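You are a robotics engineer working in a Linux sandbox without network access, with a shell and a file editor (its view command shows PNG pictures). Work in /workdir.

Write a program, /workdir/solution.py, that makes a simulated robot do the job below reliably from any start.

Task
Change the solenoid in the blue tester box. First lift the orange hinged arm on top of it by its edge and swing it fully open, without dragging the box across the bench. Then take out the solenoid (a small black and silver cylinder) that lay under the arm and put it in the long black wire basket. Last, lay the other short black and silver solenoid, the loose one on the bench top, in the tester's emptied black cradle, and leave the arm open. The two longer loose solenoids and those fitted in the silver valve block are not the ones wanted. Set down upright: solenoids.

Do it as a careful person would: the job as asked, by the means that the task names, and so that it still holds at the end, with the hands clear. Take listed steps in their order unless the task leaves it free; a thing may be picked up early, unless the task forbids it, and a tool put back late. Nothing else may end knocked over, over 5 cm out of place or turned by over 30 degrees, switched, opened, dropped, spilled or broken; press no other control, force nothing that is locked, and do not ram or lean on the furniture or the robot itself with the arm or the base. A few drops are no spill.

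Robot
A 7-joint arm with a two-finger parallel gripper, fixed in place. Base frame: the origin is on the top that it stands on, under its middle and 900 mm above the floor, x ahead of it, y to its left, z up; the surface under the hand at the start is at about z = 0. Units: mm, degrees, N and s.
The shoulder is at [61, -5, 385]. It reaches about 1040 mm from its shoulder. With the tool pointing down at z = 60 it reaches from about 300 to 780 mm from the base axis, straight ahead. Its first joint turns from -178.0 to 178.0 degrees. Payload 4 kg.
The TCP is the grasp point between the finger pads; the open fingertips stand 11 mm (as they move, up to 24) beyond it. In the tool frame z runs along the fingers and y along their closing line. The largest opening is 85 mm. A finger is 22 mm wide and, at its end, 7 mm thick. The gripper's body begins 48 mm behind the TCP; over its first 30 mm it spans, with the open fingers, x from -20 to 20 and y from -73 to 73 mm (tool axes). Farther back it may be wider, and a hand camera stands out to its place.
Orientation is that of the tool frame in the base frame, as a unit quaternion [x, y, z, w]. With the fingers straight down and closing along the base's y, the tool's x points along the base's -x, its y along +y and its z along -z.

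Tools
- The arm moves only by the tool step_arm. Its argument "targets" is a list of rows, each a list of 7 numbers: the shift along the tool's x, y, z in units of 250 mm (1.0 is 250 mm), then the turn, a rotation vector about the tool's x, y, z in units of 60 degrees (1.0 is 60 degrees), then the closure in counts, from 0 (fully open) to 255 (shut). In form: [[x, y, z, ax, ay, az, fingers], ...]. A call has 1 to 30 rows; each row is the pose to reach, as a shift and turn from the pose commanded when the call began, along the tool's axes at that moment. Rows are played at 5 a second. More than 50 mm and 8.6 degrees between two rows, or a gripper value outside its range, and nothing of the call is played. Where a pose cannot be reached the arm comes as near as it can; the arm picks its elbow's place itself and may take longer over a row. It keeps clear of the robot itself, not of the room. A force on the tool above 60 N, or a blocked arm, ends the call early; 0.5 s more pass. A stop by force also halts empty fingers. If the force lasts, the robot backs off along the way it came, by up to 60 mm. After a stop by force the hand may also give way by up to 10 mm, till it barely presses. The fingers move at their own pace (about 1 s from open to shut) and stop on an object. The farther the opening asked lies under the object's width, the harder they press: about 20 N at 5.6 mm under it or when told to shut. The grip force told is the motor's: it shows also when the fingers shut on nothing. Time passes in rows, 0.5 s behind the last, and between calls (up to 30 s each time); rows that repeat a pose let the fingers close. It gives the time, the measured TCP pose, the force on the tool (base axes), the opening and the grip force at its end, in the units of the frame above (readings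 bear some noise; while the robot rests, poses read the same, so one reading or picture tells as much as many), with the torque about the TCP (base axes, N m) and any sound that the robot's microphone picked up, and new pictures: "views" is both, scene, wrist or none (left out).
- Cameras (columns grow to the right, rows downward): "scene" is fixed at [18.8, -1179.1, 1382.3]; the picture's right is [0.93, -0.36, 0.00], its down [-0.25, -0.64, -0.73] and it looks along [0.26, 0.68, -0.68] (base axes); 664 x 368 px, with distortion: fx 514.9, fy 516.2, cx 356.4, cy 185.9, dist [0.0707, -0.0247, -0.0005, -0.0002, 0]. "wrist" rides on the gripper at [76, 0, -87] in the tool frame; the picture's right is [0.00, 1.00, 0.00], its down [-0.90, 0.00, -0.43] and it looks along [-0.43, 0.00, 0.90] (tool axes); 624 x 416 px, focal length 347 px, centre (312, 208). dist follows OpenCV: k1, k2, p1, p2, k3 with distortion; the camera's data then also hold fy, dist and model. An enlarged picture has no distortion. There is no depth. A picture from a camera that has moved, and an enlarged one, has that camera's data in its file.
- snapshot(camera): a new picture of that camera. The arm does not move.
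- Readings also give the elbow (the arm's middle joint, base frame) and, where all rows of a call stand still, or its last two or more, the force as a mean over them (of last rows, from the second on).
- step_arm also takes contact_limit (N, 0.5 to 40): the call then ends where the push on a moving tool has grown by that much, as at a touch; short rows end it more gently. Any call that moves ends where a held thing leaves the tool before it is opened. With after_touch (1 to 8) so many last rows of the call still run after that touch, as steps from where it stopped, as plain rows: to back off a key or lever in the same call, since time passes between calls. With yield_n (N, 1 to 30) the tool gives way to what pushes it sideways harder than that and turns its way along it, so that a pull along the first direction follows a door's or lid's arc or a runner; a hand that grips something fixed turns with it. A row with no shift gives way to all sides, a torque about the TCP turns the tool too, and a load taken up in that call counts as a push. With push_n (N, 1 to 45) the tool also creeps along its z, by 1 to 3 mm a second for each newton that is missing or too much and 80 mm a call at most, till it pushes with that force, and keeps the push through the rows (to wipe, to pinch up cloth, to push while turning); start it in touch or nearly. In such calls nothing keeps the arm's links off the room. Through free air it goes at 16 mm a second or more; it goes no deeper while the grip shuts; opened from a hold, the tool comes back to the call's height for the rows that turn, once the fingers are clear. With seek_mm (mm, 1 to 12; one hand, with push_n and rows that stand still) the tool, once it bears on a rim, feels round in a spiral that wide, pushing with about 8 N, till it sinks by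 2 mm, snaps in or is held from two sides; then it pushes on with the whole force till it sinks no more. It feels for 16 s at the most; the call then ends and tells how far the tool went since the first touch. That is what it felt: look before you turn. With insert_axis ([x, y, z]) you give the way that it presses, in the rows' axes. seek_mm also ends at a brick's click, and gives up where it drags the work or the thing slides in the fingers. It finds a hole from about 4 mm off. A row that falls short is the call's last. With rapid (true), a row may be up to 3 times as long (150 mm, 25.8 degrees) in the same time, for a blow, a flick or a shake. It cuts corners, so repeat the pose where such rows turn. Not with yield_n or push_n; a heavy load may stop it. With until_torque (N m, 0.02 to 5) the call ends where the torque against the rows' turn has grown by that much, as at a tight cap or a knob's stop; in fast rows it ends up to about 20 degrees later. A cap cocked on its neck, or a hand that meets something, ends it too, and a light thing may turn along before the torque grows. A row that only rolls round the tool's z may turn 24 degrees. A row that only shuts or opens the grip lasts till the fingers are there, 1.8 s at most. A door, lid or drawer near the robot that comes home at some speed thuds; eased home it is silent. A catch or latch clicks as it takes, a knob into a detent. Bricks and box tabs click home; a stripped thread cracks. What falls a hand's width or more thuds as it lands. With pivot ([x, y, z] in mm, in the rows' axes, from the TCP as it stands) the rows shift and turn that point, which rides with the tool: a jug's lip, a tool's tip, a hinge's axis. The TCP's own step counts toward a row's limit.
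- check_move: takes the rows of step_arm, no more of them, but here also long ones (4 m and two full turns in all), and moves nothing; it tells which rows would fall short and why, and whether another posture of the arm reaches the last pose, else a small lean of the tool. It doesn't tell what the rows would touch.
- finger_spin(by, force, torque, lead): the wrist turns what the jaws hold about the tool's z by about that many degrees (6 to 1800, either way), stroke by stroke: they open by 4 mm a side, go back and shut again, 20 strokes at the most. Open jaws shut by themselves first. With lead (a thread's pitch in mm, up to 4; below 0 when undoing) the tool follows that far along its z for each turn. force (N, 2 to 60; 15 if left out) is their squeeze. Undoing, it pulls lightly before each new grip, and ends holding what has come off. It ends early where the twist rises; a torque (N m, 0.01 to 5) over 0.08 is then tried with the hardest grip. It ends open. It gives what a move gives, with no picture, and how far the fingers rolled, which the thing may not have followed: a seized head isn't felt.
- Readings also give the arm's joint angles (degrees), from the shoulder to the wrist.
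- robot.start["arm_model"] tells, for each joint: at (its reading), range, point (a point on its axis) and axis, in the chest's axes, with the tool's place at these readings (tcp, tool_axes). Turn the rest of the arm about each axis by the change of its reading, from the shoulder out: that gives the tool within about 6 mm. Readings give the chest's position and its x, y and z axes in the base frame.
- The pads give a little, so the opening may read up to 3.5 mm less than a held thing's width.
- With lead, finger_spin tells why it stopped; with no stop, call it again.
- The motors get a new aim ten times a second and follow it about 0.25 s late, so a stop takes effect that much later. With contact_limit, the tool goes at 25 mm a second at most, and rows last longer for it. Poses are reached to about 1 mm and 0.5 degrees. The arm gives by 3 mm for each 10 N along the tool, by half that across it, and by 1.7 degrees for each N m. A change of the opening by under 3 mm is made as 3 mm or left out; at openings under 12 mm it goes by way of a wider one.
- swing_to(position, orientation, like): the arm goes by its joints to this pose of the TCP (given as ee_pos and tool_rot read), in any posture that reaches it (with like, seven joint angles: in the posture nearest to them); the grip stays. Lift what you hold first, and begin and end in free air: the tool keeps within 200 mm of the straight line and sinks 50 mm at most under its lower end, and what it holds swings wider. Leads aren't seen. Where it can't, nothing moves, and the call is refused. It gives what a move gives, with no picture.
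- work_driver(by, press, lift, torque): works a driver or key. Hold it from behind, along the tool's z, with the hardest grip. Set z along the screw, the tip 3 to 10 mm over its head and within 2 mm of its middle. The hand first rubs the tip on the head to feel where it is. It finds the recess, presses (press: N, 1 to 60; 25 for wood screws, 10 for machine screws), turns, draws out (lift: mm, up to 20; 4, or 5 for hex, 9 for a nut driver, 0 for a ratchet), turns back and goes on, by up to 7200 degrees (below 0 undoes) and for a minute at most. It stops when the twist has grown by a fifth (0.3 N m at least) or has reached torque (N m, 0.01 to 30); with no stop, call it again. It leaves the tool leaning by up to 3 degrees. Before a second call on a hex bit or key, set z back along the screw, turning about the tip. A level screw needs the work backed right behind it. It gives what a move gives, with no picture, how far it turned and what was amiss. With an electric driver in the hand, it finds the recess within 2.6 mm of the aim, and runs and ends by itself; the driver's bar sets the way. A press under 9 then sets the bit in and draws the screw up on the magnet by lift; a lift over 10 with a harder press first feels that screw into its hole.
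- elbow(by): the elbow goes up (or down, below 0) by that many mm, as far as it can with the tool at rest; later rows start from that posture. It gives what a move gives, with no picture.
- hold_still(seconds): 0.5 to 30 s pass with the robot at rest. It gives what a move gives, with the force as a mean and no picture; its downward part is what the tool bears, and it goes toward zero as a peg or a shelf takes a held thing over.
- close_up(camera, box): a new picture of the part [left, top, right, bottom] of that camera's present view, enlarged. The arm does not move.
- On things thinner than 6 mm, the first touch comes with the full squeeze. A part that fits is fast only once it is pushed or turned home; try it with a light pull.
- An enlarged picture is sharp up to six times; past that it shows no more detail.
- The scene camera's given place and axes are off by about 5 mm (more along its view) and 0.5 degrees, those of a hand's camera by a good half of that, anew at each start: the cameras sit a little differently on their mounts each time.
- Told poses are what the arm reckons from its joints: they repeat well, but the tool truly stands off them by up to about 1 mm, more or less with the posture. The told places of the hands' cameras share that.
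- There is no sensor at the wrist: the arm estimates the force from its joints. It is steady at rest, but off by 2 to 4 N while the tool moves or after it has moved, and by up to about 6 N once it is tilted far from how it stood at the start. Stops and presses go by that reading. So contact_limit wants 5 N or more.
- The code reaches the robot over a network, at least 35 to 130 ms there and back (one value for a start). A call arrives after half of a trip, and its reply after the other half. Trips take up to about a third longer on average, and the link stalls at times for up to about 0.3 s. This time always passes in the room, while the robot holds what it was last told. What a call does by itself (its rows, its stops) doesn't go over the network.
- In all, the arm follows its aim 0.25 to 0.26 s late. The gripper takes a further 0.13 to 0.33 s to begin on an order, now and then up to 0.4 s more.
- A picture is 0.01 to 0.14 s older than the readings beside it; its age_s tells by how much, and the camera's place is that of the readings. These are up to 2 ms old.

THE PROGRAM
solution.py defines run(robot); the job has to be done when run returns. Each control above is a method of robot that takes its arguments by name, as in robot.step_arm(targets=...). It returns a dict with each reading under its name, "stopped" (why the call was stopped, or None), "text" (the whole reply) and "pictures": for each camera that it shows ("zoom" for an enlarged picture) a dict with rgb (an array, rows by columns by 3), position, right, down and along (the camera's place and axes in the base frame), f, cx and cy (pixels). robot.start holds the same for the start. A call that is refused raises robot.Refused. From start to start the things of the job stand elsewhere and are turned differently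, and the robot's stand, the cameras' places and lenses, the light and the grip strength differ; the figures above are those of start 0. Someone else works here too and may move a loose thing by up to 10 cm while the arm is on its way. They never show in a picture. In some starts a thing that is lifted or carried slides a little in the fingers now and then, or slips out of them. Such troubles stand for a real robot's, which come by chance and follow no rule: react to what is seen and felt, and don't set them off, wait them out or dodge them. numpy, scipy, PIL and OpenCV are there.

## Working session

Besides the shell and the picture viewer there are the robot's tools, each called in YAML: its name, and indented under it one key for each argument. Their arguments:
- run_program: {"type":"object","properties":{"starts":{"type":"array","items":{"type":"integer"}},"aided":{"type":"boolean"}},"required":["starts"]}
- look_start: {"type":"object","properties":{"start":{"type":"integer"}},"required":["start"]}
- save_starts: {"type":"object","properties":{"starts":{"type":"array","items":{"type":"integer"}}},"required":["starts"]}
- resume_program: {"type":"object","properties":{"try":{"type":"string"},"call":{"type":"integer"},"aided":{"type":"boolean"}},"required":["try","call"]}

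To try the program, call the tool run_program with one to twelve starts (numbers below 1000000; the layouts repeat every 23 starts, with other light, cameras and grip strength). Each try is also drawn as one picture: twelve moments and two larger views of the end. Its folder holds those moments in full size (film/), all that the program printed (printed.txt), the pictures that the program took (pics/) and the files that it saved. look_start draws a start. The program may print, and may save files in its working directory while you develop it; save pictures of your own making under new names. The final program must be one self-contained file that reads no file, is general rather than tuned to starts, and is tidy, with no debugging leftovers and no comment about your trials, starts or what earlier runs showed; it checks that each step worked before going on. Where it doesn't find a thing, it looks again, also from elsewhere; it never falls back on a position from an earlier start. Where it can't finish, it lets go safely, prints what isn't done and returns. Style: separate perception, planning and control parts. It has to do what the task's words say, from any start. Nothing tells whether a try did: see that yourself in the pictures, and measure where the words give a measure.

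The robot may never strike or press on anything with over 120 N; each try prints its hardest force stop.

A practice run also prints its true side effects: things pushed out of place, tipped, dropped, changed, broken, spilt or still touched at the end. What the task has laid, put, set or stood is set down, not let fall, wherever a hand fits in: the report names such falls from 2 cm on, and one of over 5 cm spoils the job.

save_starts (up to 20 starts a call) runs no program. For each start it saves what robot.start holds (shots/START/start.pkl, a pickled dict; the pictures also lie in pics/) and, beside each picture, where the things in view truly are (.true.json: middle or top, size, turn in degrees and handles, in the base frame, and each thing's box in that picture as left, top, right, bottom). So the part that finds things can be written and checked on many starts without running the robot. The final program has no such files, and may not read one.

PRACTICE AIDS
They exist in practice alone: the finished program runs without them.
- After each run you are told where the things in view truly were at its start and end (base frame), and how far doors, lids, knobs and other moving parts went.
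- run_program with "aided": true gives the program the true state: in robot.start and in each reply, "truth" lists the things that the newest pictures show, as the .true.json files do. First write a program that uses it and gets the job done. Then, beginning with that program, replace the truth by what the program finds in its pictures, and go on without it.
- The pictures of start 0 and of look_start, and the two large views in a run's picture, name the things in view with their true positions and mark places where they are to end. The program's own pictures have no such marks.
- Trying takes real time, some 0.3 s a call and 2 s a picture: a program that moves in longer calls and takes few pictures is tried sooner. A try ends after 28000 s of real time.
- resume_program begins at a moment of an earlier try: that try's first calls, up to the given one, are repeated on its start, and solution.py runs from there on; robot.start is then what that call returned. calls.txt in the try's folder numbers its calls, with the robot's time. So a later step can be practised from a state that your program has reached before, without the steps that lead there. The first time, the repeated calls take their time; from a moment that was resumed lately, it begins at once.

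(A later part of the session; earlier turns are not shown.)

run_program:
  starts: [154,1130,1079,1011,1087,1132,1010,1126,1039,1084,1058,1024]
  aided: true

```text
start 154: the program ran to its end; ended at 191 s after 90 calls; force stops 0; side effects: none; picture: runs/038_start154/film.png
truly, at the start (base frame, mm): probe arm middle [455.0, 145.0, 115.0], turned to 0.1 degrees (shut -9.0, open 106.0); spare solenoid middle [444.0, 121.0, 94.0], turned -45.0 degrees; mesh basket top [898.0, -28.0, 5.0], turned -46.0 degrees; lock-up solenoid middle [269.0, -395.0, 16.0], turned -16.0 degrees; tester cradle top [438.0, 127.0, 79.0], turned -45.0 degrees; solenoid tester middle [438.0, 127.0, 60.0], turned -45.0 degrees; test key middle [438.0, 14.0, 35.0], slid to -0.0 (shut 0.0, open 2.0); steel parts dish middle [368.0, -99.0, 21.0], turned -45.0 degrees; valve body bolt middle [637.0, -229.0, 4.0], turned 175.0 degrees; valve body bolt middle [632.0, -243.0, 4.0], turned 178.0 degrees; valve body bolt middle [629.0, -263.0, 4.0], turned -156.0 degrees; spacer sleeve middle [589.0, -293.0, 4.0], turned -45.0 degrees; valve body bolt middle [631.0, -275.0, 4.0], turned 176.0 degrees
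truly, at the end (base frame, mm): probe arm middle [494.0, 183.0, 152.0], turned to 106.0 degrees (shut -9.0, open 106.0); spare solenoid middle [827.0, 57.0, 19.0], turned -46.0 degrees; mesh basket top [898.0, -28.0, 5.0], turned -46.0 degrees; lock-up solenoid middle [439.0, 128.0, 95.0], turned -44.0 degrees; tester cradle top [438.0, 127.0, 79.0], turned -45.0 degrees; solenoid tester middle [438.0, 127.0, 60.0], turned -45.0 degrees; tester on key middle [410.0, 42.0, 35.0], slid to -0.0 (shut 0.0, open 2.0); test key middle [438.0, 14.0, 35.0], slid to -0.0 (shut 0.0, open 2.0); solenoid tester plug middle [617.0, 363.0, 200.0], turned -45.0 degrees; solenoid tester cord middle [558.0, 299.0, 38.0]; servo cover middle [269.0, -14.0, 6.0], turned -45.0 degrees; steel parts dish middle [368.0, -99.0, 21.0], turned -45.0 degrees; bath heat key middle [209.0, 294.0, 45.0], slid to -0.0 (shut 0.0, open 2.0); funnel middle [170.0, 85.0, 63.0], turned -45.0 degrees; bath lid middle [205.0, 431.0, 205.0], turned -45.0 degrees; ultrasonic bath plug middle [419.0, 561.0, 270.0], turned -45.0 degrees
truly, parts that move: probe arm turns from -9 (shut) to 106 (open) degrees: 0.1 at the start, 0.1 to 106 on the way, 106 at the end; test key slides from 0 (shut) to 2 (open) mm: -0 at the start, -0 to -0 on the way, -0 at the end; tester on key slides from 0 (shut) to 2 (open) mm: -0 at the start, -0 to -0 on the way, -0 at the end; pliers handle turns from 0 (shut) to 24 (open) degrees: -0 at the start, -0 to -0 on the way, -0 at the end; bath heat key slides from 0 (shut) to 2 (open) mm: -0 at the start, -0 to -0 on the way, -0 at the end
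Done: the old solenoid is in the basket, the new one in the cradle, and the orange arm is open.

start 1130: the program ran to its end; ended at 179 s after 88 calls; force stops 0; side effects: none; picture: runs/038_start1130/film.png
truly, at the start (base frame, mm): probe arm middle [562.0, 109.0, 115.0], turned to 0.1 degrees (shut -9.0, open 106.0); spare solenoid middle [550.0, 86.0, 94.0], turned -45.0 degrees; mesh basket top [952.0, -55.0, 5.0], turned 149.0 degrees; lock-up solenoid middle [218.0, -317.0, 16.0], turned -9.0 degrees; tester cradle top [544.0, 92.0, 79.0], turned -45.0 degrees; solenoid tester middle [544.0, 92.0, 60.0], turned -45.0 degrees; test key middle [544.0, -22.0, 35.0], slid to -0.0 (shut 0.0, open 2.0); tester on key middle [516.0, 7.0, 35.0], slid to -0.0 (shut 0.0, open 2.0); steel parts dish middle [474.0, -134.0, 21.0], turned -45.0 degrees; servo cover middle [375.0, -49.0, 6.0], turned -45.0 degrees; funnel middle [276.0, 49.0, 63.0], turned -45.0 degrees
truly, at the end (base frame, mm): probe arm middle [600.0, 147.0, 152.0], turned to 106.0 degrees (shut -9.0, open 106.0); spare solenoid middle [885.0, -3.0, 19.0], turned -36.0 degrees; mesh basket top [952.0, -55.0, 5.0], turned 149.0 degrees; lock-up solenoid middle [544.0, 93.0, 95.0], turned -45.0 degrees; tester cradle top [544.0, 92.0, 79.0], turned -45.0 degrees; solenoid tester middle [544.0, 92.0, 60.0], turned -45.0 degrees; tester on key middle [516.0, 7.0, 35.0], slid to -0.0 (shut 0.0, open 2.0); test key middle [544.0, -22.0, 35.0], slid to -0.0 (shut 0.0, open 2.0); solenoid tester plug middle [723.0, 327.0, 200.0], turned -45.0 degrees; solenoid tester cord middle [664.0, 264.0, 38.0]; servo cover middle [375.0, -49.0, 6.0], turned -45.0 degrees; steel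 parts dish middle [474.0, -134.0, 21.0], turned -45.0 degrees; bath heat key middle [316.0, 259.0, 45.0], slid to -0.0 (shut 0.0, open 2.0); funnel middle [276.0, 49.0, 63.0], turned -45.0 degrees; bath lid middle [311.0, 396.0, 205.0], turned -45.0 degrees
truly, parts that move: probe arm turns from -9 (shut) to 106 (open) degrees: 0.1 at the start, 0.1 to 106 on the way, 106 at the end; test key slides from 0 (shut) to 2 (open) mm: -0 at the start, -0 to -0 on the way, -0 at the end; tester on key slides from 0 (shut) to 2 (open) mm: -0 at the start, -0 to -0 on the way, -0 at the end; bath heat key slides from 0 (shut) to 2 (open) mm: -0 at the start, -0 to -0 on the way, -0 at the end
Done: the old solenoid is in the basket, the new one in the cradle, and the orange arm is open.

start 1079: the program ran to its end; ended at 208 s after 100 calls; force stops 0; side effects: none; picture: runs/038_start1079/film.png
truly, at the start (base frame, mm): probe arm middle [562.0, 38.0, 115.0], turned to 0.1 degrees (shut -9.0, open 106.0); spare solenoid middle [550.0, 15.0, 94.0], turned -45.0 degrees; lock-up solenoid middle [376.0, -498.0, 16.0], turned -130.0 degrees; tester cradle top [544.0, 21.0, 79.0], turned -45.0 degrees; solenoid tester middle [544.0, 21.0, 60.0], turned -45.0 degrees; bath lid middle [311.0, 325.0, 205.0], turned -45.0 degrees; ultrasonic bath plug middle [525.0, 455.0, 270.0], turned -45.0 degrees; solenoid tester plug middle [723.0, 257.0, 200.0], turned -45.0 degrees; ultrasonic bath middle [311.0, 325.0, 93.0], turned -45.0 degrees; ultrasonic bath cord middle [482.0, 438.0, 68.0]; solenoid tester cord middle [664.0, 193.0, 38.0]; funnel middle [276.0, -21.0, 63.0], turned -45.0 degrees; tester on key middle [516.0, -64.0, 35.0],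 slid to -0.0 (shut 0.0, open 2.0); test key middle [544.0, -92.0, 35.0], slid to -0.0 (shut 0.0, open 2.0)
truly, at the end (base frame, mm): probe arm middle [600.0, 77.0, 152.0], turned to 106.0 degrees (shut -9.0, open 106.0); spare solenoid middle [794.0, 7.0, 20.0], turned -45.0 degrees; lock-up solenoid middle [544.0, 20.0, 95.0], turned -46.0 degrees; tester cradle top [544.0, 21.0, 79.0], turned -45.0 degrees; solenoid tester middle [544.0, 21.0, 60.0], turned -45.0 degrees; tester on key middle [516.0, -64.0, 35.0], slid to -0.0 (shut 0.0, open 2.0); test key middle [544.0, -92.0, 35.0], slid to -0.0 (shut 0.0, open 2.0); solenoid tester plug middle [723.0, 257.0, 200.0], turned -45.0 degrees; solenoid tester cord middle [664.0, 193.0, 38.0]; servo cover middle [375.0, -120.0, 6.0], turned -45.0 degrees; steel parts dish middle [474.0, -205.0, 21.0], turned -45.0 degrees; bath heat key middle [316.0, 188.0, 45.0], slid to -0.0 (shut 0.0, open 2.0); funnel middle [276.0, -21.0, 63.0], turned -45.0 degrees; bath lid middle [311.0, 325.0, 205.0], turned -45.0 degrees; mesh basket middle [870.0, -45.0, 72.0], turned 137.0 degrees; ultrasonic bath plug middle [525.0, 455.0, 270.0], turned -45.0 degrees
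truly, parts that move: probe arm turns from -9 (shut) to 106 (open) degrees: 0.1 at the start, 0.1 to 106 on the way, 106 at the end; tester on key slides from 0 (shut) to 2 (open) mm: -0 at the start, -0 to -0 on the way, -0 at the end; test key slides from 0 (shut) to 2 (open) mm: -0 at the start, -0 to -0 on the way, -0 at the end; pliers handle turns from 0 (shut) to 24 (open) degrees: -0 at the start, -0 to -0 on the way, -0 at the end; bath heat key slides from 0 (shut) to 2 (open) mm: -0 at the start, -0 to -0 on the way, -0 at the end
Trying again: the new solenoid is no longer where it was.
Done: the old solenoid is in the basket, the new one in the cradle, and the orange arm is open.

start 1011: the program ran to its end; ended at 195 s after 89 calls; force stops 0; side effects: none; picture: runs/038_start1011/film.png
truly, at the start (base frame, mm): probe arm middle [370.0, 474.0, 115.0], turned to 0.1 degrees (shut -9.0, open 106.0); spare solenoid middle [378.0, 450.0, 94.0], turned 0.0 degrees; mesh basket top [779.0, 474.0, 5.0], turned -171.0 degrees; lock-up solenoid middle [367.0, 100.0, 16.0], turned -127.0 degrees; tester cradle top [370.0, 450.0, 79.0], turned 0.0 degrees; solenoid tester middle [370.0, 450.0, 60.0], turned 0.0 degrees; steel parts dish middle [480.0, 240.0, 21.0], turned 0.0 degrees; test key middle [450.0, 369.0, 35.0], slid to -0.0 (shut 0.0, open 2.0); servo cover middle [350.0, 230.0, 6.0], turned 0.0 degrees
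truly, at the end (base frame, mm): probe arm middle [370.0, 528.0, 152.0], turned to 106.0 degrees (shut -9.0, open 106.0); spare solenoid middle [678.0, 472.0, 19.0], turned 7.0 degrees; mesh basket top [779.0, 474.0, 5.0], turned -171.0 degrees; lock-up solenoid middle [371.0, 450.0, 95.0], turned 0.0 degrees; tester cradle top [370.0, 450.0, 79.0], turned 0.0 degrees; solenoid tester middle [370.0, 450.0, 60.0], turned 0.0 degrees; tester on key middle [410.0, 369.0, 35.0], slid to -0.0 (shut 0.0, open 2.0); test key middle [450.0, 369.0, 35.0], slid to -0.0 (shut 0.0, open 2.0); solenoid tester plug middle [330.0, 743.0, 200.0], turned 0.0 degrees; solenoid tester cord middle [333.0, 656.0, 38.0]; servo cover middle [350.0, 230.0, 6.0], turned 0.0 degrees; steel parts dish middle [480.0, 240.0, 21.0], turned 0.0 degrees; bath heat key middle [90.0, 406.0, 45.0], slid to -0.0 (shut 0.0, open 2.0); funnel middle [210.0, 230.0, 63.0], turned 0.0 degrees; bath lid middle [-10.0, 500.0, 205.0], turned 0.0 degrees; ultrasonic bath plug middle [50.0, 743.0, 270.0], turned 0.0 degrees
truly, parts that move: probe arm turns from -9 (shut) to 106 (open) degrees: 0.1 at the start, 0.1 to 106 on the way, 106 at the end; test key slides from 0 (shut) to 2 (open) mm: -0 at the start, -0 to -0 on the way, -0 at the end; tester on key slides from 0 (shut) to 2 (open) mm: -0 at the start, -0 to -0 on the way, -0 at the end; bath heat key slides from 0 (shut) to 2 (open) mm: -0 at the start, -0 to -0 on the way, -0 at the end; bath start key slides from 0 (shut) to 2 (open) mm: -0 at the start, -0 to -0 on the way, -0 at the end; pliers handle turns from 0 (shut) to 24 (open) degrees: -0 at the start, -0 to -0 on the way, -0 at the end
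Done: the old solenoid is in the basket, the new one in the cradle, and the orange arm is open.

start 1087: the program ran to its end; ended at 187 s after 87 calls; force stops 0; side effects: none; picture: runs/038_start1087/film.png
truly, at the start (base frame, mm): probe arm middle [562.0, 39.0, 115.0], turned to 0.1 degrees (shut -9.0, open 106.0); spare solenoid middle [550.0, 15.0, 94.0], turned -45.0 degrees; mesh basket top [916.0, -198.0, 5.0], turned -75.0 degrees; lock-up solenoid middle [321.0, -246.0, 16.0], turned -54.0 degrees; tester cradle top [544.0, 21.0, 79.0], turned -45.0 degrees; solenoid tester middle [544.0, 21.0, 60.0], turned -45.0 degrees; ultrasonic bath plug middle [525.0, 455.0, 270.0], turned -45.0 degrees; bath lid middle [311.0, 325.0, 205.0], turned -45.0 degrees; solenoid tester plug middle [723.0, 257.0, 200.0], turned -45.0 degrees; ultrasonic bath cord middle [482.0, 439.0, 68.0]; ultrasonic bath middle [311.0, 325.0, 93.0], turned -45.0 degrees; lid middle [240.0, 594.0, 216.0], turned -45.0 degrees; solenoid tester cord middle [664.0, 193.0, 38.0]
truly, at the end (base frame, mm): probe arm middle [600.0, 77.0, 152.0], turned to 106.0 degrees (shut -9.0, open 106.0); spare solenoid middle [915.0, -105.0, 19.0], turned -76.0 degrees; lock-up solenoid middle [545.0, 20.0, 95.0], turned -44.0 degrees; tester cradle top [544.0, 21.0, 79.0], turned -45.0 degrees; solenoid tester middle [544.0, 21.0, 60.0], turned -45.0 degrees; tester on key middle [516.0, -64.0, 35.0], slid to -0.0 (shut 0.0, open 2.0); test key middle [544.0, -92.0, 35.0], slid to -0.0 (shut 0.0, open 2.0); solenoid tester plug middle [723.0, 257.0, 200.0], turned -45.0 degrees; solenoid tester cord middle [664.0, 193.0, 38.0]; servo cover middle [375.0, -120.0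, 6.0], turned -45.0 degrees; steel parts dish middle [474.0, -205.0, 21.0], turned -45.0 degrees; bath heat key middle [315.0, 188.0, 45.0], slid to -0.0 (shut 0.0, open 2.0); funnel middle [276.0, -21.0, 63.0], turned -45.0 degrees; bath lid middle [311.0, 325.0, 205.0], turned -45.0 degrees
truly, parts that move: probe arm turns from -9 (shut) to 106 (open) degrees: 0.1 at the start, 0.1 to 106 on the way, 106 at the end; tester on key slides from 0 (shut) to 2 (open) mm: -0 at the start, -0 to -0 on the way, -0 at the end; test key slides from 0 (shut) to 2 (open) mm: -0 at the start, -0 to -0 on the way, -0 at the end; bath heat key slides from 0 (shut) to 2 (open) mm: -0 at the start, -0 to -0 on the way, -0 at the end
Done: the old solenoid is in the basket, the new one in the cradle, and the orange arm is open.

start 1132: the program ran to its end; ended at 186 s after 90 calls; force stops 0; side effects: none; picture: runs/038_start1132/film.png
truly, at the start (base frame, mm): probe arm middle [455.0, 215.0, 115.0], turned to 0.1 degrees (shut -9.0, open 106.0); spare solenoid middle [444.0, 192.0, 94.0], turned -45.0 degrees; mesh basket top [875.0, 51.0, 5.0], turned -42.0 degrees; lock-up solenoid middle [350.0, -166.0, 16.0], turned -55.0 degrees; tester cradle top [438.0, 198.0, 79.0], turned -45.0 degrees; solenoid tester middle [438.0, 198.0, 60.0], turned -45.0 degrees; test key middle [438.0, 84.0, 35.0], slid to -0.0 (shut 0.0, open 2.0); steel parts dish middle [368.0, -28.0, 21.0], turned -45.0 degrees; tester on key middle [410.0, 113.0, 35.0], slid to -0.0 (shut 0.0, open 2.0)
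truly, at the end (base frame, mm): probe arm middle [494.0, 254.0, 152.0], turned to 106.0 degrees (shut -9.0, open 106.0); spare solenoid middle [794.0, 125.0, 19.0], turned -46.0 degrees; mesh basket top [875.0, 51.0, 5.0], turned -42.0 degrees; lock-up solenoid middle [438.0, 199.0, 95.0], turned -45.0 degrees; tester cradle top [438.0, 198.0, 79.0], turned -45.0 degrees; solenoid tester middle [438.0, 198.0, 60.0], turned -45.0 degrees; tester on key middle [410.0, 113.0, 35.0], slid to -0.0 (shut 0.0, open 2.0); test key middle [438.0, 84.0, 35.0], slid to -0.0 (shut 0.0, open 2.0); solenoid tester plug middle [617.0, 434.0, 200.0], turned -45.0 degrees; solenoid tester cord middle [558.0, 370.0, 38.0]; servo cover middle [269.0, 57.0, 6.0], turned -45.0 degrees; steel parts dish middle [368.0, -28.0, 21.0], turned -45.0 degrees; bath heat key middle [209.0, 365.0, 45.0], slid to -0.0 (shut 0.0, open 2.0); funnel middle [170.0, 156.0, 63.0], turned -45.0 degrees; bath lid middle [205.0, 502.0, 205.0], turned -45.0 degrees
truly, parts that move: probe arm turns from -9 (shut) to 106 (open) degrees: 0.1 at the start, 0.1 to 106 on the way, 106 at the end; test key slides from 0 (shut) to 2 (open) mm: -0 at the start, -0 to -0 on the way, -0 at the end; tester on key slides from 0 (shut) to 2 (open) mm: -0 at the start, -0 to -0 on the way, -0 at the end; bath heat key slides from 0 (shut) to 2 (open) mm: -0 at the start, -0 to -0 on the way, -0 at the end
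Done: the old solenoid is in the basket, the new one in the cradle, and the orange arm is open.

start 1010: the program ran to its end; ended at 180 s after 88 calls; force stops 0; side effects: none; picture: runs/038_start1010/film.png
truly, at the start (base frame, mm): probe arm middle [562.0, 39.0, 115.0], turned to 0.1 degrees (shut -9.0, open 106.0); spare solenoid middle [550.0, 15.0, 94.0], turned -45.0 degrees; lock-up solenoid middle [376.0, -497.0, 16.0], turned -130.0 degrees; tester cradle top [544.0, 21.0, 79.0], turned -45.0 degrees; solenoid tester middle [544.0, 21.0, 60.0], turned -45.0 degrees; bath lid middle [311.0, 325.0, 205.0], turned -45.0 degrees; ultrasonic bath plug middle [525.0, 455.0, 270.0], turned -45.0 degrees; solenoid tester plug middle [723.0, 257.0, 200.0], turned -45.0 degrees; ultrasonic bath middle [311.0, 325.0, 93.0], turned -45.0 degrees; ultrasonic bath cord middle [482.0, 439.0, 68.0]; solenoid tester cord middle [664.0, 193.0, 38.0]; funnel middle [276.0, -21.0, 63.0], turned -45.0 degrees
truly, at the end (base frame, mm): probe arm middle [600.0, 77.0, 152.0], turned to 106.0 degrees (shut -9.0, open 106.0); spare solenoid middle [788.0, 12.0, 19.0], turned -48.0 degrees; lock-up solenoid middle [545.0, 21.0, 95.0], turned -45.0 degrees; tester cradle top [544.0, 21.0, 79.0], turned -45.0 degrees; solenoid tester middle [544.0, 21.0, 60.0], turned -45.0 degrees; tester on key middle [516.0, -64.0, 35.0], slid to -0.0 (shut 0.0, open 2.0); test key middle [544.0, -92.0, 35.0], slid to -0.0 (shut 0.0, open 2.0); solenoid tester plug middle [723.0, 257.0, 200.0], turned -45.0 degrees; solenoid tester cord middle [664.0, 193.0, 38.0]; servo cover middle [375.0, -120.0, 6.0], turned -45.0 degrees; steel parts dish middle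 [474.0, -205.0, 21.0], turned -45.0 degrees; bath heat key middle [315.0, 188.0, 45.0], slid to -0.0 (shut 0.0, open 2.0); funnel middle [276.0, -21.0, 63.0], turned -45.0 degrees; bath lid middle [311.0, 325.0, 205.0], turned -45.0 degrees; mesh basket middle [870.0, -45.0, 72.0], turned 137.0 degrees; ultrasonic bath plug middle [525.0, 455.0, 270.0], turned -45.0 degrees
truly, parts that move: probe arm turns from -9 (shut) to 106 (open) degrees: 0.1 at the start, 0.1 to 106 on the way, 106 at the end; tester on key slides from 0 (shut) to 2 (open) mm: -0 at the start, -0 to -0 on the way, -0 at the end; test key slides from 0 (shut) to 2 (open) mm: -0 at the start, -0 to -0 on the way, -0 at the end; pliers handle turns from 0 (shut) to 24 (open) degrees: -0 at the start, -0 to -0 on the way, -0 at the end; bath heat key slides from 0 (shut) to 2 (open) mm: -0 at the start, -0 to -0 on the way, -0 at the end
Done: the old solenoid is in the basket, the new one in the cradle, and the orange arm is open.

start 1126: the program ran to its end; ended at 186 s after 87 calls; force stops 0; side effects: none; picture: runs/038_start1126/film.png
truly, at the start (base frame, mm): probe arm middle [370.0, 474.0, 115.0], turned to 0.1 degrees (shut -9.0, open 106.0); spare solenoid middle [378.0, 450.0, 94.0], turned 0.0 degrees; mesh basket top [779.0, 474.0, 5.0], turned -171.0 degrees; lock-up solenoid middle [367.0, 100.0, 16.0], turned -127.0 degrees; tester cradle top [370.0, 450.0, 79.0], turned 0.0 degrees; solenoid tester middle [370.0, 450.0, 60.0], turned 0.0 degrees; bath lid middle [-10.0, 500.0, 205.0], turned 0.0 degrees; solenoid tester plug middle [330.0, 743.0, 200.0], turned 0.0 degrees; funnel middle [210.0, 230.0, 63.0], turned 0.0 degrees; ultrasonic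 bath middle [-10.0, 500.0, 93.0], turned 0.0 degrees
truly, at the end (base frame, mm): probe arm middle [370.0, 528.0, 152.0], turned to 106.0 degrees (shut -9.0, open 106.0); spare solenoid middle [680.0, 468.0, 19.0], turned 5.0 degrees; lock-up solenoid middle [371.0, 448.0, 95.0], turned 1.0 degrees; tester cradle top [370.0, 450.0, 79.0], turned 0.0 degrees; solenoid tester middle [370.0, 450.0, 60.0], turned 0.0 degrees; tester on key middle [410.0, 369.0, 35.0], slid to -0.0 (shut 0.0, open 2.0); test key middle [450.0, 369.0, 35.0], slid to -0.0 (shut 0.0, open 2.0); solenoid tester cord middle [333.0, 656.0, 38.0]; servo cover middle [350.0, 230.0, 6.0], turned 0.0 degrees; steel parts dish middle [480.0, 240.0, 21.0], turned 0.0 degrees; bath heat key middle [90.0, 406.0, 45.0], slid to -0.0 (shut 0.0, open 2.0); funnel middle [210.0, 230.0, 63.0], turned 0.0 degrees; bath lid middle [-10.0, 500.0, 205.0], turned 0.0 degrees; ultrasonic bath plug middle [50.0, 743.0, 270.0], turned 0.0 degrees
truly, parts that move: probe arm turns from -9 (shut) to 106 (open) degrees: 0.1 at the start, 0.1 to 106 on the way, 106 at the end; tester on key slides from 0 (shut) to 2 (open) mm: -0 at the start, -0 to -0 on the way, -0 at the end; test key slides from 0 (shut) to 2 (open) mm: -0 at the start, -0 to -0 on the way, -0 at the end; bath heat key slides from 0 (shut) to 2 (open) mm: -0 at the start, -0 to -0 on the way, -0 at the end; bath start key slides from 0 (shut) to 2 (open) mm: -0 at the start, -0 to -0 on the way, -0 at the end; pliers handle turns from 0 (shut) to 24 (open) degrees: -0 at the start, -0 to -0 on the way, -0 at the end
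Done: the old solenoid is in the basket, the new one in the cradle, and the orange arm is open.

start 1039: the program ran to its end; ended at 182 s after 86 calls; force stops 0; side effects: none; picture: runs/038_start1039/film.png
truly, at the start (base frame, mm): probe arm middle [597.0, 74.0, 115.0], turned to 0.1 degrees (shut -9.0, open 106.0); spare solenoid middle [586.0, 51.0, 94.0], turned -45.0 degrees; mesh basket top [916.0, -107.0, 5.0], turned -30.0 degrees; lock-up solenoid middle [294.0, -271.0, 16.0], turned -81.0 degrees; tester cradle top [580.0, 57.0, 79.0], turned -45.0 degrees; solenoid tester middle [580.0, 57.0, 60.0], turned -45.0 degrees; bath lid middle [346.0, 361.0, 205.0], turned -45.0 degrees; ultrasonic bath plug middle [561.0, 490.0, 270.0], turned -45.0 degrees; ultrasonic bath middle [346.0, 361.0, 93.0], turned -45.0 degrees; lid middle [276.0, 629.0, 216.0], turned -45.0 degrees; ultrasonic bath cord middle [518.0, 474.0, 68.0]; measuring jug middle [127.0, 467.0, 73.0], turned 45.0 degrees; paint brush middle [156.0, 198.0, 8.0], turned -40.0 degrees; gearbox fluid bottle middle [276.0, 629.0, 112.0], turned -45.0 degrees; solenoid tester plug middle [759.0, 292.0, 200.0], turned -45.0 degrees; funnel middle [311.0, 14.0, 63.0], turned -45.0 degrees
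truly, at the end (base frame, mm): probe arm middle [635.0, 112.0, 152.0], turned to 106.0 degrees (shut -9.0, open 106.0); spare solenoid middle [837.0, -44.0, 20.0], turned -31.0 degrees; mesh basket top [916.0, -107.0, 5.0], turned -30.0 degrees; lock-up solenoid middle [580.0, 56.0, 95.0], turned -45.0 degrees; tester cradle top [580.0, 57.0, 79.0], turned -45.0 degrees; solenoid tester middle [580.0, 57.0, 60.0], turned -45.0 degrees; tester on key middle [551.0, -29.0, 35.0], slid to -0.0 (shut 0.0, open 2.0); test key middle [579.0, -57.0, 35.0], slid to -0.0 (shut 0.0, open 2.0); solenoid tester plug middle [759.0, 292.0, 200.0], turned -45.0 degrees; solenoid tester cord middle [699.0, 228.0, 38.0]; servo cover middle [410.0, -85.0, 6.0], turned -45.0 degrees; steel parts dish middle [509.0, -170.0, 21.0], turned -45.0 degrees; bath heat key middle [351.0, 224.0, 45.0], slid to -0.0 (shut 0.0, open 2.0); funnel middle [311.0, 14.0, 63.0], turned -45.0 degrees; bath lid middle [346.0, 361.0, 205.0], turned -45.0 degrees; mesh basket middle [916.0, -107.0, 72.0], turned -30.0 degrees
truly, parts that move: probe arm turns from -9 (shut) to 106 (open) degrees: 0.1 at the start, 0.1 to 106 on the way, 106 at the end; tester on key slides from 0 (shut) to 2 (open) mm: -0 at the start, -0 to -0 on the way, -0 at the end; test key slides from 0 (shut) to 2 (open) mm: -0 at the start, -0 to -0 on the way, -0 at the end; bath heat key slides from 0 (shut) to 2 (open) mm: -0 at the start, -0 to -0 on the way, -0 at the end
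Done: the old solenoid is in the basket, the new one in the cradle, and the orange arm is open.

start 1084: the program ran to its end; ended at 307 s after 144 calls; force stops 0; side effects: none; picture: runs/038_start1084/film.png
truly, at the start (base frame, mm): probe arm middle [562.0, 109.0, 115.0], turned to 0.1 degrees (shut -9.0, open 106.0); spare solenoid middle [550.0, 86.0, 94.0], turned -45.0 degrees; mesh basket top [952.0, -55.0, 5.0], turned 149.0 degrees; lock-up solenoid middle [218.0, -317.0, 16.0], turned -9.0 degrees; tester cradle top [544.0, 92.0, 79.0], turned -45.0 degrees; solenoid tester middle [544.0, 92.0, 60.0], turned -45.0 degrees; steel parts dish middle [474.0, -134.0, 21.0], turned -45.0 degrees; test key middle [544.0, -22.0, 35.0], slid to -0.0 (shut 0.0, open 2.0); tester on key middle [516.0, 7.0, 35.0], slid to -0.0 (shut 0.0, open 2.0); servo cover middle [375.0, -49.0, 6.0], turned -45.0 degrees; funnel middle [276.0, 50.0, 63.0], turned -45.0 degrees
truly, at the end (base frame, mm): probe arm middle [600.0, 147.0, 152.0], turned to 106.0 degrees (shut -9.0, open 106.0); spare solenoid middle [871.0, -1.0, 19.0], turned -45.0 degrees; mesh basket top [952.0, -55.0, 5.0], turned 149.0 degrees; lock-up solenoid middle [545.0, 94.0, 95.0], turned -44.0 degrees; tester cradle top [544.0, 92.0, 79.0], turned -45.0 degrees; solenoid tester middle [544.0, 92.0, 60.0], turned -45.0 degrees; tester on key middle [516.0, 7.0, 35.0], slid to -0.0 (shut 0.0, open 2.0); test key middle [544.0, -22.0, 35.0], slid to -0.0 (shut 0.0, open 2.0); solenoid tester plug middle [723.0, 328.0, 200.0], turned -45.0 degrees; solenoid tester cord middle [664.0, 264.0, 38.0]; servo cover middle [375.0, -49.0, 6.0], turned -45.0 degrees; steel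 parts dish middle [474.0, -134.0, 21.0], turned -45.0 degrees; bath heat key middle [315.0, 259.0, 45.0], slid to -0.0 (shut 0.0, open 2.0); funnel middle [276.0, 50.0, 63.0], turned -45.0 degrees; bath lid middle [311.0, 396.0, 205.0], turned -45.0 degrees; ultrasonic bath plug middle [525.0, 526.0, 270.0], turned -45.0 degrees
truly, parts that move: probe arm turns from -9 (shut) to 106 (open) degrees: 0.1 at the start, 0.1 to 106 on the way, 106 at the end; test key slides from 0 (shut) to 2 (open) mm: -0 at the start, -0 to -0 on the way, -0 at the end; tester on key slides from 0 (shut) to 2 (open) mm: -0 at the start, -0 to -0 on the way, -0 at the end; bath heat key slides from 0 (shut) to 2 (open) mm: -0 at the start, -0 to -0 on the way, -0 at the end
Trying again: the solenoid slipped out of the fingers.
Trying again: the solenoid slipped out of the fingers.
Trying again: the solenoid slipped out of the fingers.
Not done: turn the old solenoid upright (it lies in the basket where the hand cannot take it).

start 1058: the program ran to its end; ended at 224 s after 105 calls; force stops 0; side effects: none; picture: runs/038_start1058/film.png
truly, at the start (base frame, mm): probe arm middle [455.0, 215.0, 115.0], turned to 0.1 degrees (shut -9.0, open 106.0); spare solenoid middle [444.0, 192.0, 94.0], turned -45.0 degrees; lock-up solenoid middle [335.0, -179.0, 16.0], turned -96.0 degrees; tester cradle top [438.0, 198.0, 79.0], turned -45.0 degrees; solenoid tester middle [438.0, 198.0, 60.0], turned -45.0 degrees; steel parts dish middle [368.0, -28.0, 21.0], turned -45.0 degrees; spacer sleeve middle [588.0, -222.0, 4.0], turned -45.0 degrees; test key middle [438.0, 84.0, 35.0], slid to -0.0 (shut 0.0, open 2.0)
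truly, at the end (base frame, mm): probe arm middle [494.0, 254.0, 152.0], turned to 106.0 degrees (shut -9.0, open 106.0); spare solenoid middle [739.0, -41.0, 19.0], turned -5.0 degrees; lock-up solenoid middle [440.0, 198.0, 95.0], turned 135.0 degrees; tester cradle top [438.0, 198.0, 79.0], turned -45.0 degrees; solenoid tester middle [438.0, 198.0, 60.0], turned -45.0 degrees; tester on key middle [410.0, 113.0, 35.0], slid to -0.0 (shut 0.0, open 2.0); test key middle [438.0, 84.0, 35.0], slid to -0.0 (shut 0.0, open 2.0); solenoid tester plug middle [617.0, 434.0, 200.0], turned -45.0 degrees; solenoid tester cord middle [558.0, 370.0, 38.0]; servo cover middle [269.0, 57.0, 6.0], turned -45.0 degrees; steel parts dish middle [368.0, -28.0, 21.0], turned -45.0 degrees; bath heat key middle [209.0, 365.0, 45.0], slid to -0.0 (shut 0.0, open 2.0); funnel middle [170.0, 156.0, 63.0], turned -45.0 degrees; bath lid middle [205.0, 502.0, 205.0], turned -45.0 degrees; ultrasonic bath plug middle [419.0, 632.0, 270.0], turned -45.0 degrees
truly, parts that move: probe arm turns from -9 (shut) to 106 (open) degrees: 0.1 at the start, 0.1 to 106 on the way, 106 at the end; test key slides from 0 (shut) to 2 (open) mm: -0 at the start, -0 to -0 on the way, -0 at the end; tester on key slides from 0 (shut) to 2 (open) mm: -0 at the start, -0 to -0 on the way, -0 at the end; bath heat key slides from 0 (shut) to 2 (open) mm: -0 at the start, -0 to -0 on the way, -0 at the end; pliers handle turns from 0 (shut) to 24 (open) degrees: -0 at the start, -0 to -0 on the way, -0 at the end
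Trying again: the solenoid slipped out of the fingers.
Done: the old solenoid is in the basket, the new one in the cradle, and the orange arm is open.

start 1024: the program ran to its end; ended at 177 s after 83 calls; force stops 0; side effects: none; picture: runs/038_start1024/film.png
truly, at the start (base frame, mm): probe arm middle [526.0, 74.0, 115.0], turned to 0.1 degrees (shut -9.0, open 106.0); spare solenoid middle [515.0, 51.0, 94.0], turned -45.0 degrees; mesh basket top [833.0, -171.0, 5.0], turned -60.0 degrees; lock-up solenoid middle [217.0, -186.0, 16.0], turned -138.0 degrees; tester cradle top [509.0, 57.0, 79.0], turned -45.0 degrees; solenoid tester middle [509.0, 57.0, 60.0], turned -45.0 degrees; steel parts dish middle [438.0, -170.0, 21.0], turned -45.0 degrees; servo cover middle [339.0, -85.0, 6.0], turned -45.0 degrees
truly, at the end (base frame, mm): probe arm middle [564.0, 112.0, 152.0], turned to 106.0 degrees (shut -9.0, open 106.0); spare solenoid middle [773.0, -105.0, 19.0], turned -63.0 degrees; lock-up solenoid middle [510.0, 57.0, 95.0], turned 135.0 degrees; tester cradle top [509.0, 57.0, 79.0], turned -45.0 degrees; solenoid tester middle [509.0, 57.0, 60.0], turned -45.0 degrees; tester on key middle [480.0, -29.0, 35.0], slid to -0.0 (shut 0.0, open 2.0); test key middle [509.0, -57.0, 35.0], slid to -0.0 (shut 0.0, open 2.0); solenoid tester plug middle [688.0, 292.0, 200.0], turned -45.0 degrees; solenoid tester cord middle [629.0, 228.0, 38.0]; servo cover middle [339.0, -85.0, 6.0], turned -45.0 degrees; steel parts dish middle [438.0, -170.0, 21.0], turned -45.0 degrees; bath heat key middle [280.0, 224.0, 45.0], slid to -0.0 (shut 0.0, open 2.0); funnel middle [240.0, 14.0, 63.0], turned -45.0 degrees; bath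 lid middle [276.0, 361.0, 205.0], turned -45.0 degrees; ultrasonic bath plug middle [490.0, 490.0, 270.0], turned -45.0 degrees
truly, parts that move: probe arm turns from -9 (shut) to 106 (open) degrees: 0.1 at the start, 0.1 to 106 on the way, 106 at the end; tester on key slides from 0 (shut) to 2 (open) mm: -0 at the start, -0 to -0 on the way, -0 at the end; test key slides from 0 (shut) to 2 (open) mm: -0 at the start, -0 to -0 on the way, -0 at the end; pliers handle turns from 0 (shut) to 24 (open) degrees: -0 at the start, -0 to -0 on the way, -0 at the end; bath heat key slides from 0 (shut) to 2 (open) mm: -0 at the start, -0 to -0 on the way, -0 at the end
Done: the old solenoid is in the basket, the new one in the cradle, and the orange arm is open.
```

```bash
cd /workdir/runs/038_start1084; grep -v "^  #" debug.txt | cut -c1-170
```

```text
   truth spare [550.0 86.0 94.0] -45.0 tilt 0 [79.0 110.0]
   truth lock- [218.0 -317.0 16.0] -9.00 tilt 0 [0.0 31.0]
tester [544.5 92.5] -44.6 [-2.0 -1.5 -2.4 -0.0 0.3 0.1] 0.19
refit [-0.1 -0.1] -0.90 0.36
arm 0.00 0.97
arm beside 2.00 0.94
refit [-0.4 -0.4] -0.30 0.74
arm 106.0 0.98
basket fit [953.1 -56.3 0.0] 148.8 0.91 0.66
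fit wrist old 35 [551.8 84.6 91.7] -44.2 0.07 0.24 47.7
kinds 35.4 47.9
set-down 51.3 [-76.3 19.5 -4.7 -14.5 14.5] 16.2 38.4
set-down 51.3 [-74.0 -3.5 -10.7 -17.6 8.0] 12.2 33.9
set-down 10.0 [-83.8 9.3 -1.0 -13.2 10.9] 0.00 5.52
confirm [552.2 84.6 90.4] -44.6 -0.83 0.27 54.3
  joint [552.2 84.7 90.4] -44.3 -0.19 0.34 50.1
grip 9.90 26.9
   truth spare [549.0 86.0 144.0] -45.0 tilt 0 [129.0 160.0]
   truth spare [786.0 27.0 216.0] -35.0 tilt 11 [196.0 236.0]
   truth spare [871.0 -1.0 19.0] -45.0 tilt 30 [0.0 38.0]
stop stopped in row 7: the held thing left the tool; the commande [858.2 4.0 229.4] [-1.2 -1.4 0.9]
SETBACK the solenoid slipped out of the fingers
fit wrist old 35 [873.9 -2.2 16.6] -44.8 0.82 28.9 38.4
grasp inf None None
fit scene new 24 [323.2 665.6 20.4] 92.8 -13.0 -162.9 18.7
fit scene new 24 [706.3 -345.8 18.3] 162.9 7.44 139.3 12.0
fit scene new 24 [315.0 -503.5 15.5] 9.94 0.21 125.0 21.8
fit scene new 24 [217.3 -329.5 12.3] -8.99 -0.52 0.02 40.6
kinds 36.2 41.0
fit wrist new 35 [220.5 -317.5 12.1] -7.97 0.76 -0.86 44.3
kinds 32.9 44.3
grasp 3.28 54.5 [2.0 4.6 -32.6]
confirm [221.1 -316.9 11.2] -9.42 -0.96 0.34 41.7
  joint [220.6 -317.4 11.9] -8.08 0.89 -0.16 41.4
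grip 54.1 22.4
   truth lock- [217.0 -316.0 66.0] -9.00 tilt 1 [51.0 82.0]
   truth lock- [329.0 -250.0 242.0] -19.0 tilt 3 [226.0 258.0]
   truth lock- [361.0 -222.0 16.0] -25.0 tilt 0 [0.0 31.0]
stop stopped in row 5: the held thing left the tool; the commande [376.8 -201.3 249.9] [-0.2 -2.0 -0.4]
SETBACK the solenoid slipped out of the fingers
fit wrist new 35 [362.9 -222.9 12.0] -25.8 0.16 1.30 43.1
kinds 34.5 43.3
grasp 2.61 54.5 [4.8 1.4 -75.3]
confirm [363.2 -223.0 10.9] -24.7 0.52 0.41 50.6
  joint [363.1 -223.1 11.3] -25.5 -0.48 0.99 44.3
grip 54.1 23.2
   truth lock- [360.0 -221.0 65.0] -25.0 tilt 0 [50.0 81.0]
   truth lock- [368.0 -205.0 11.0] -32.0 tilt 108 [-5.0 27.0]
stop stopped in row 6: the held thing left the tool; the commande [358.7 -223.0 146.6] [-1.4 -1.2 0.9]
SETBACK the solenoid slipped out of the fingers
fit wrist new 35 [368.8 -208.8 12.4] -33.1 4.54 -84.7 48.6
kinds 38.0 48.8
sides 2 [368.4 -209.0 11.9] -32.4 -1.15 -111.7 43.1
grasp 251.3 54.5 [-19.6 4.2 -105.6]
confirm [369.5 -208.7 10.4] -32.9 -3.37 -110.1 52.4
  joint [368.8 -208.9 11.8] -33.1 -3.18 -111.9 42.7
grip 54.1 23.7
   truth lock- [369.0 -204.0 60.0] -32.0 tilt 108 [44.0 77.0]
   truth lock- [440.0 -94.0 190.0] -37.0 tilt 85 [175.0 205.0]
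   truth lock- [546.0 96.0 183.0] -44.0 tilt 42 [164.0 203.0]
   truth lock- [547.0 95.0 184.0] -44.0 tilt 42 [165.0 204.0]
refit [0.2 -0.2] -0.30 0.43
in hand [-0.1 3.5 -0.3] [-3.6 2.9 -5.0] 40.1
   rolled 3.91 40.5
   slid [-0.1 1.9 -1.6]
   truth lock- [547.0 95.0 144.0] -44.0 tilt 42 [124.0 163.0]
   truth lock- [547.0 96.0 115.0] -44.0 tilt 43 [96.0 135.0]
   truth lock- [547.0 95.0 94.0] -44.0 tilt 43 [74.0 113.0]
cradle short 2.18 -45.0 [-2.4 0.1 7.4]
   truth lock- [548.0 96.0 94.0] -44.0 tilt 50 [75.0 113.0]
fit wrist new 35 [547.9 92.1 92.8] -44.6 -1.15 -65.7 56.0
kinds 48.4 56.5
sides 2 [548.4 92.3 90.9] -44.4 -1.39 -49.9 50.8
grasp 43.6 54.5 [-6.3 7.9 -149.6]
confirm [548.7 92.1 90.8] -45.0 -2.68 -50.0 54.1
  joint [548.4 92.2 91.0] -44.3 -1.32 -50.1 51.1
grip 54.5 24.3
   truth lock- [548.0 97.0 144.0] -44.0 tilt 49 [125.0 163.0]
   truth lock- [544.0 92.0 196.0] -44.0 tilt 1 [180.0 212.0]
   truth lock- [545.0 92.0 189.0] -43.0 tilt 1 [172.0 205.0]
refit [0.2 -1.5] 0.00 0.48
in hand [0.1 4.0 -0.2] [-4.1 0.5 1.2] 47.6
   rolled 4.42 47.6
   slid [0.1 0.4 0.6]
   truth lock- [544.0 94.0 148.0] -43.0 tilt 1 [132.0 164.0]
   truth lock- [545.0 93.0 121.0] -43.0 tilt 1 [105.0 137.0]
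   truth lock- [544.0 93.0 97.0] -43.0 tilt 1 [81.0 113.0]
cradle short 0.61 0.00 [-2.2 -2.0 2.4]
   truth lock- [545.0 94.0 95.0] -44.0 tilt 0 [79.0 110.0]
fit wrist new 35 [546.7 91.6 91.5] -44.4 -1.10 -0.52 51.4
kinds 40.5 51.7
refit [-0.4 -0.8] 0.00 0.73
arm 106.0 0.98
```

View /workdir/runs/038_start1084/film.png

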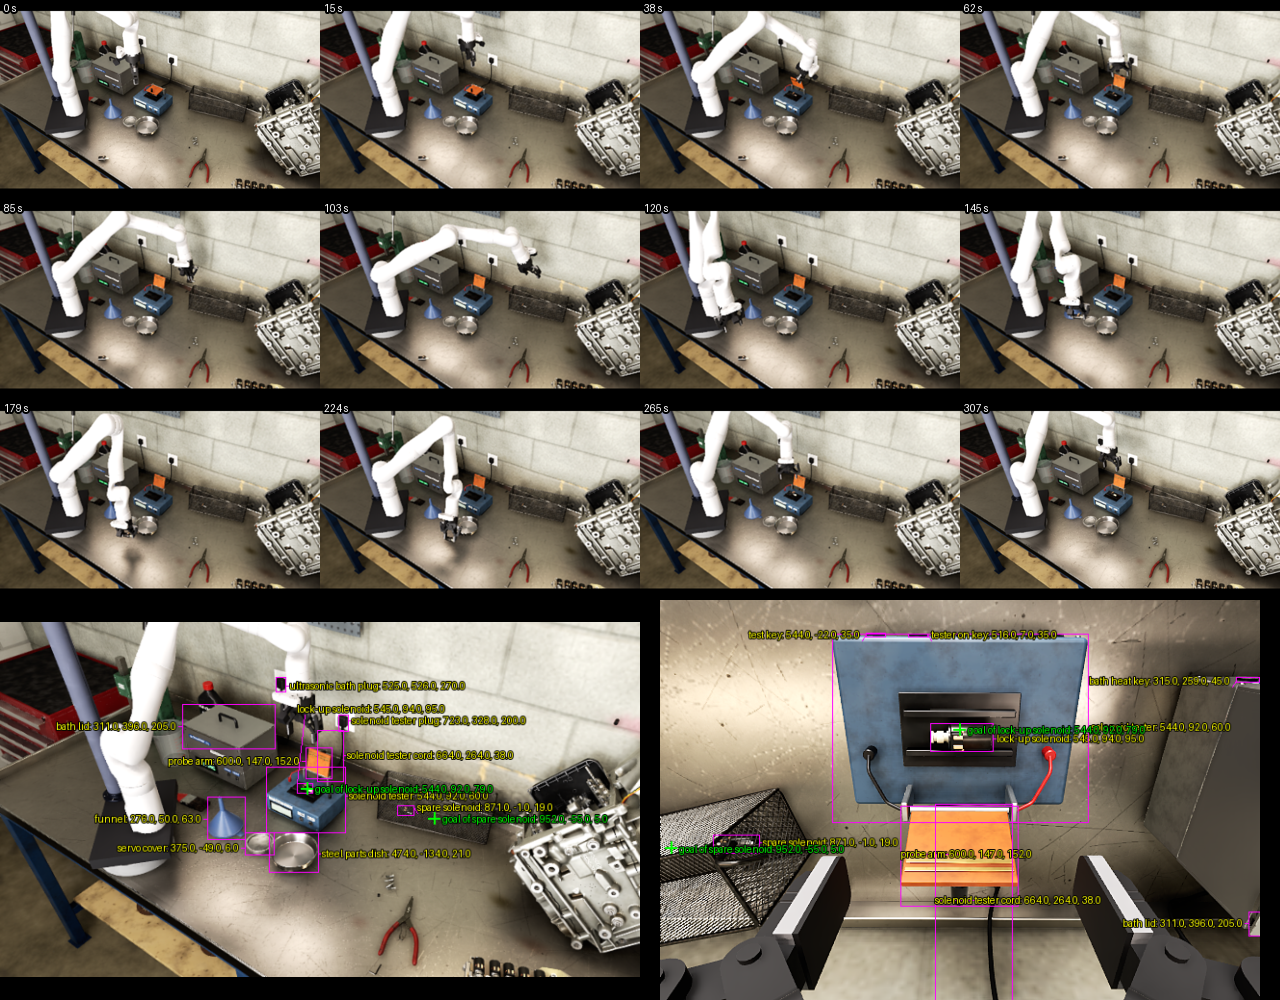

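```bash
cd /workdir/dev; cat t52.py; ls -t t*.py | head -8; cat t60.py; grep -l "grasp inf" ../runs/*/debug.txt
```

```text
import glob,re,numpy as np,sys
for d in sorted(glob.glob('/workdir/runs/0*')):
    run=d.split('/')[-1]
    if int(run[:3])<int(sys.argv[1]) or run[:3] in('014','020','021','024','025','026'): continue
    try: lines=open(d+'/debug.txt').read().splitlines()
    except Exception: continue
    T=None; kind='?'; out=[]; pend=None
    for l in lines:
        p=l.replace('[',' ').replace(']',' ').split()
        if p[:1]==['tester']: T=list(map(float,p[1:4]))
        if p[:1]==['fit'] and len(p)>2: kind=p[2]
        def loc(x,y):
            a=np.radians(T[2]); dx,dy=x-T[0],y-T[1]; return int(dx*np.cos(a)+dy*np.sin(a)),int(-dx*np.sin(a)+dy*np.cos(a))
        if l.startswith('stop') and 'left' in l:
            x,y,z=map(float,re.findall(r'\[([^\]]*)\]',l)[0].split()); out.append(f'{kind}@{loc(x,y)} z{z:.0f}'); pend=True
        if pend and p[:1]==['joint']:
            x,y,z,yaw,pi,ro=map(float,p[1:7]); out[-1]+=f' ->{loc(x,y)} z{z:.0f} p{pi:.0f} r{ro:.0f}'; pend=None
    if out: print(run[:3],run[9:],' ; '.join(out),'|',open(d+'/printed.txt').read().splitlines()[-1][:8])
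t66.py
t65.py
t64.py
t63.py
t62.py
t61.py
t60.py
t54.py
from lg import *
L=Log('030_start154'); ims=[]
for n in (3,5,7,9,11,17):
    v=L.view(n); ims+= [np.ascontiguousarray(v.rgb[:,:,::-1]), cv2.cvtColor((orange_map(v)*255).astype(np.uint8),cv2.COLOR_GRAY2BGR)]
mont(ims,4,0.55)
../runs/015_start7/debug.txt
../runs/017_start10/debug.txt
../runs/019_start107/debug.txt
../runs/022_start122/debug.txt
../runs/023_start133/debug.txt
../runs/025_start4/debug.txt
../runs/026_start1/debug.txt
../runs/027_start145/debug.txt
../runs/028_start12/debug.txt
../runs/038_start1084/debug.txt
```

```bash
cd /workdir/dev; sed -n 283,304p p5_plan.py; python t52.py 19 2>&1 | tail -50
```

```text
    def view_of_basket(self, basket, mount):
        """A reachable pose with the camera as nearly over the basket's middle as may be, and all of it in view."""
        rim = basket.to_world(rectangle_outline(Basket.HALF_LENGTH, Basket.HALF_WIDTH, Basket.RIM, 90))
        for place in sorted(lattice(range(0, -301, -20), range(0, -121, -20), (410, 440, 470)),
                            key=lambda place: np.hypot(place[0], 3 * place[1]) + place[2]):
            eye = basket.to_world(place)
            ahead = unit(rim.mean(0) - eye)
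            for swivel, dip in itertools.product((0, 25, 50), (9, 3)):
                right = turn(UP, -swivel) @ basket.R[:, 0]
                right = unit(right - ahead * (right @ ahead))
                camera = Pose(eye, np.column_stack([right, np.cross(ahead, right), ahead])).turned(X, -dip)
                seen = camera.to_local(rim)
                if (np.abs(seen[:, :2] / seen[:, 2:]) < Hand.FIELD_OF_VIEW).all() and self.arm.reaches(camera * mount.inverse()):
                    return camera * mount.inverse()
        return None

    def view_of(self, point, mount):
        """A pose at travel height or above that has this place in good view."""
        if self.in_basket(point):
            return self.view_of_basket(self.basket, mount)
        for tool in self.views_round_tester(point):
            if self.arm.reaches(tool):
022 116 old@(10, -3) z179 ->(21, -4) z98 p7 r-83 ; new@(130, -540) z74 ->(115, -536) z12 p-0 r0 ; new@(141, -218) z249 ->(283, -331) z12 p-0 r108 | Done: th
022 122 old@(308, 64) z142 ->(353, 77) z16 p-1 r1 ; old@(335, 72) z98 ->(49, -491) z11 p-1 r-0 | Not done
022 126 new@(238, -220) z251 ->(266, -267) z12 p1 r-0 ; new@(264, -267) z191 ->(295, -363) z12 p0 r-0 | Done: th
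022 130 old@(10, -5) z174 ->(19, -1) z91 p-1 r-60 ; old@(3, -4) z178 ->(22, 0) z91 p-1 r-30 ; new@(7, -521) z62 ->(8, -518) z12 p-0 r0 | Done: th
023 133 old@(11, -7) z170 ->(17, 1) z91 p-0 r-60 ; old@(1, -6) z173 ->(-3, -2) z91 p-0 r-0 ; old@(318, 159) z152 ->(91, -443) z12 p-1 r-0 ; new@(90, -440) z227 ->(88, -446) z12 p0 r-0 | Not done
023 134 old@(10, -11) z166 ->(14, 0) z92 p-1 r-30 | Done: th
023 137 old@(10, -8) z178 ->(70, -3) z88 p11 r-89 ; new@(23, -299) z248 ->(23, -350) z12 p-1 r-112 ; new@(53, -232) z232 | Not done
023 138 new@(192, -339) z193 ->(178, -328) z12 p0 r-0 | Done: th
023 139 old@(33, 17) z250 ->(-36, 0) z91 p-0 r-59 ; old@(-32, -7) z155 ->(-38, -1) z91 p-0 r-59 ; new@(131, -539) z183 ->(192, -515) z12 p-0 r1 | Done: th
027 145 old@(293, 51) z206 ->(-45, -487) z12 p-1 r-0 ; new@(-42, -490) z62 ->(-47, -487) z12 p-1 r-0 ; new@(-43, -492) z75 ->(-36, -484) z12 p-0 r-0 | Not done
027 146 new@(39, -312) z246 ->(18, -340) z11 p-1 r-110 | Done: th
027 149 old@(11, -7) z173 ->(21, 1) z91 p-1 r-60 | Done: th
028 10 old@(7, -8) z155 ->(0, 1) z91 p-1 r-30 ; old@(0, 0) z154 ->(-1, 0) z92 p-0 r0 ; old@(300, 128) z126 | Done: th
028 12 old@(283, 69) z178 ; old@(281, 74) z104 | Not done
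030 155 old@(335, 221) z241 ->(508, -267) z6 p18 r72 | Not done
030 158 old@(8, 0) z156 ->(-28, -11) z100 p-22 r60 ; old@(282, 63) z117 ->(0, -3) z92 p-0 r6 ; new@(213, -236) z250 ->(239, -207) z12 p0 r-111 ; new@(235, -205) z249 ->(176, -85) z12 p-0 r108 ; new@(180, -82) z176 ->(253, -10) z12 p0 r30 | Done: th
030 160 old@(11, -7) z178 ->(19, -2) z91 p-2 r-59 ; old@(16, 0) z225 ->(-32, 0) z91 p-2 r-59 ; old@(291, 12) z203 ->(-6, -352) z10 p-1 r-0 ; new@(-12, -295) z248 ->(32, -285) z12 p-1 r90 ; new@(37, -189) z224 ->(-67, -101) z13 p-1 r110 ; new@(-63, -107) z78 ->(-26, -95) z30 p-89 r15 | Done: th
038 1058 new@(191, -330) z250 ->(194, -342) z13 p0 r-0 | Done: th
038 1084 old@(285, 157) z229 ->(57, -519) z12 p1 r-0 ; new@(86, -326) z250 ->(92, -352) z11 p-0 r1 ; new@(89, -355) z147 ->(86, -337) z12 p-3 r-112 | Not done
```

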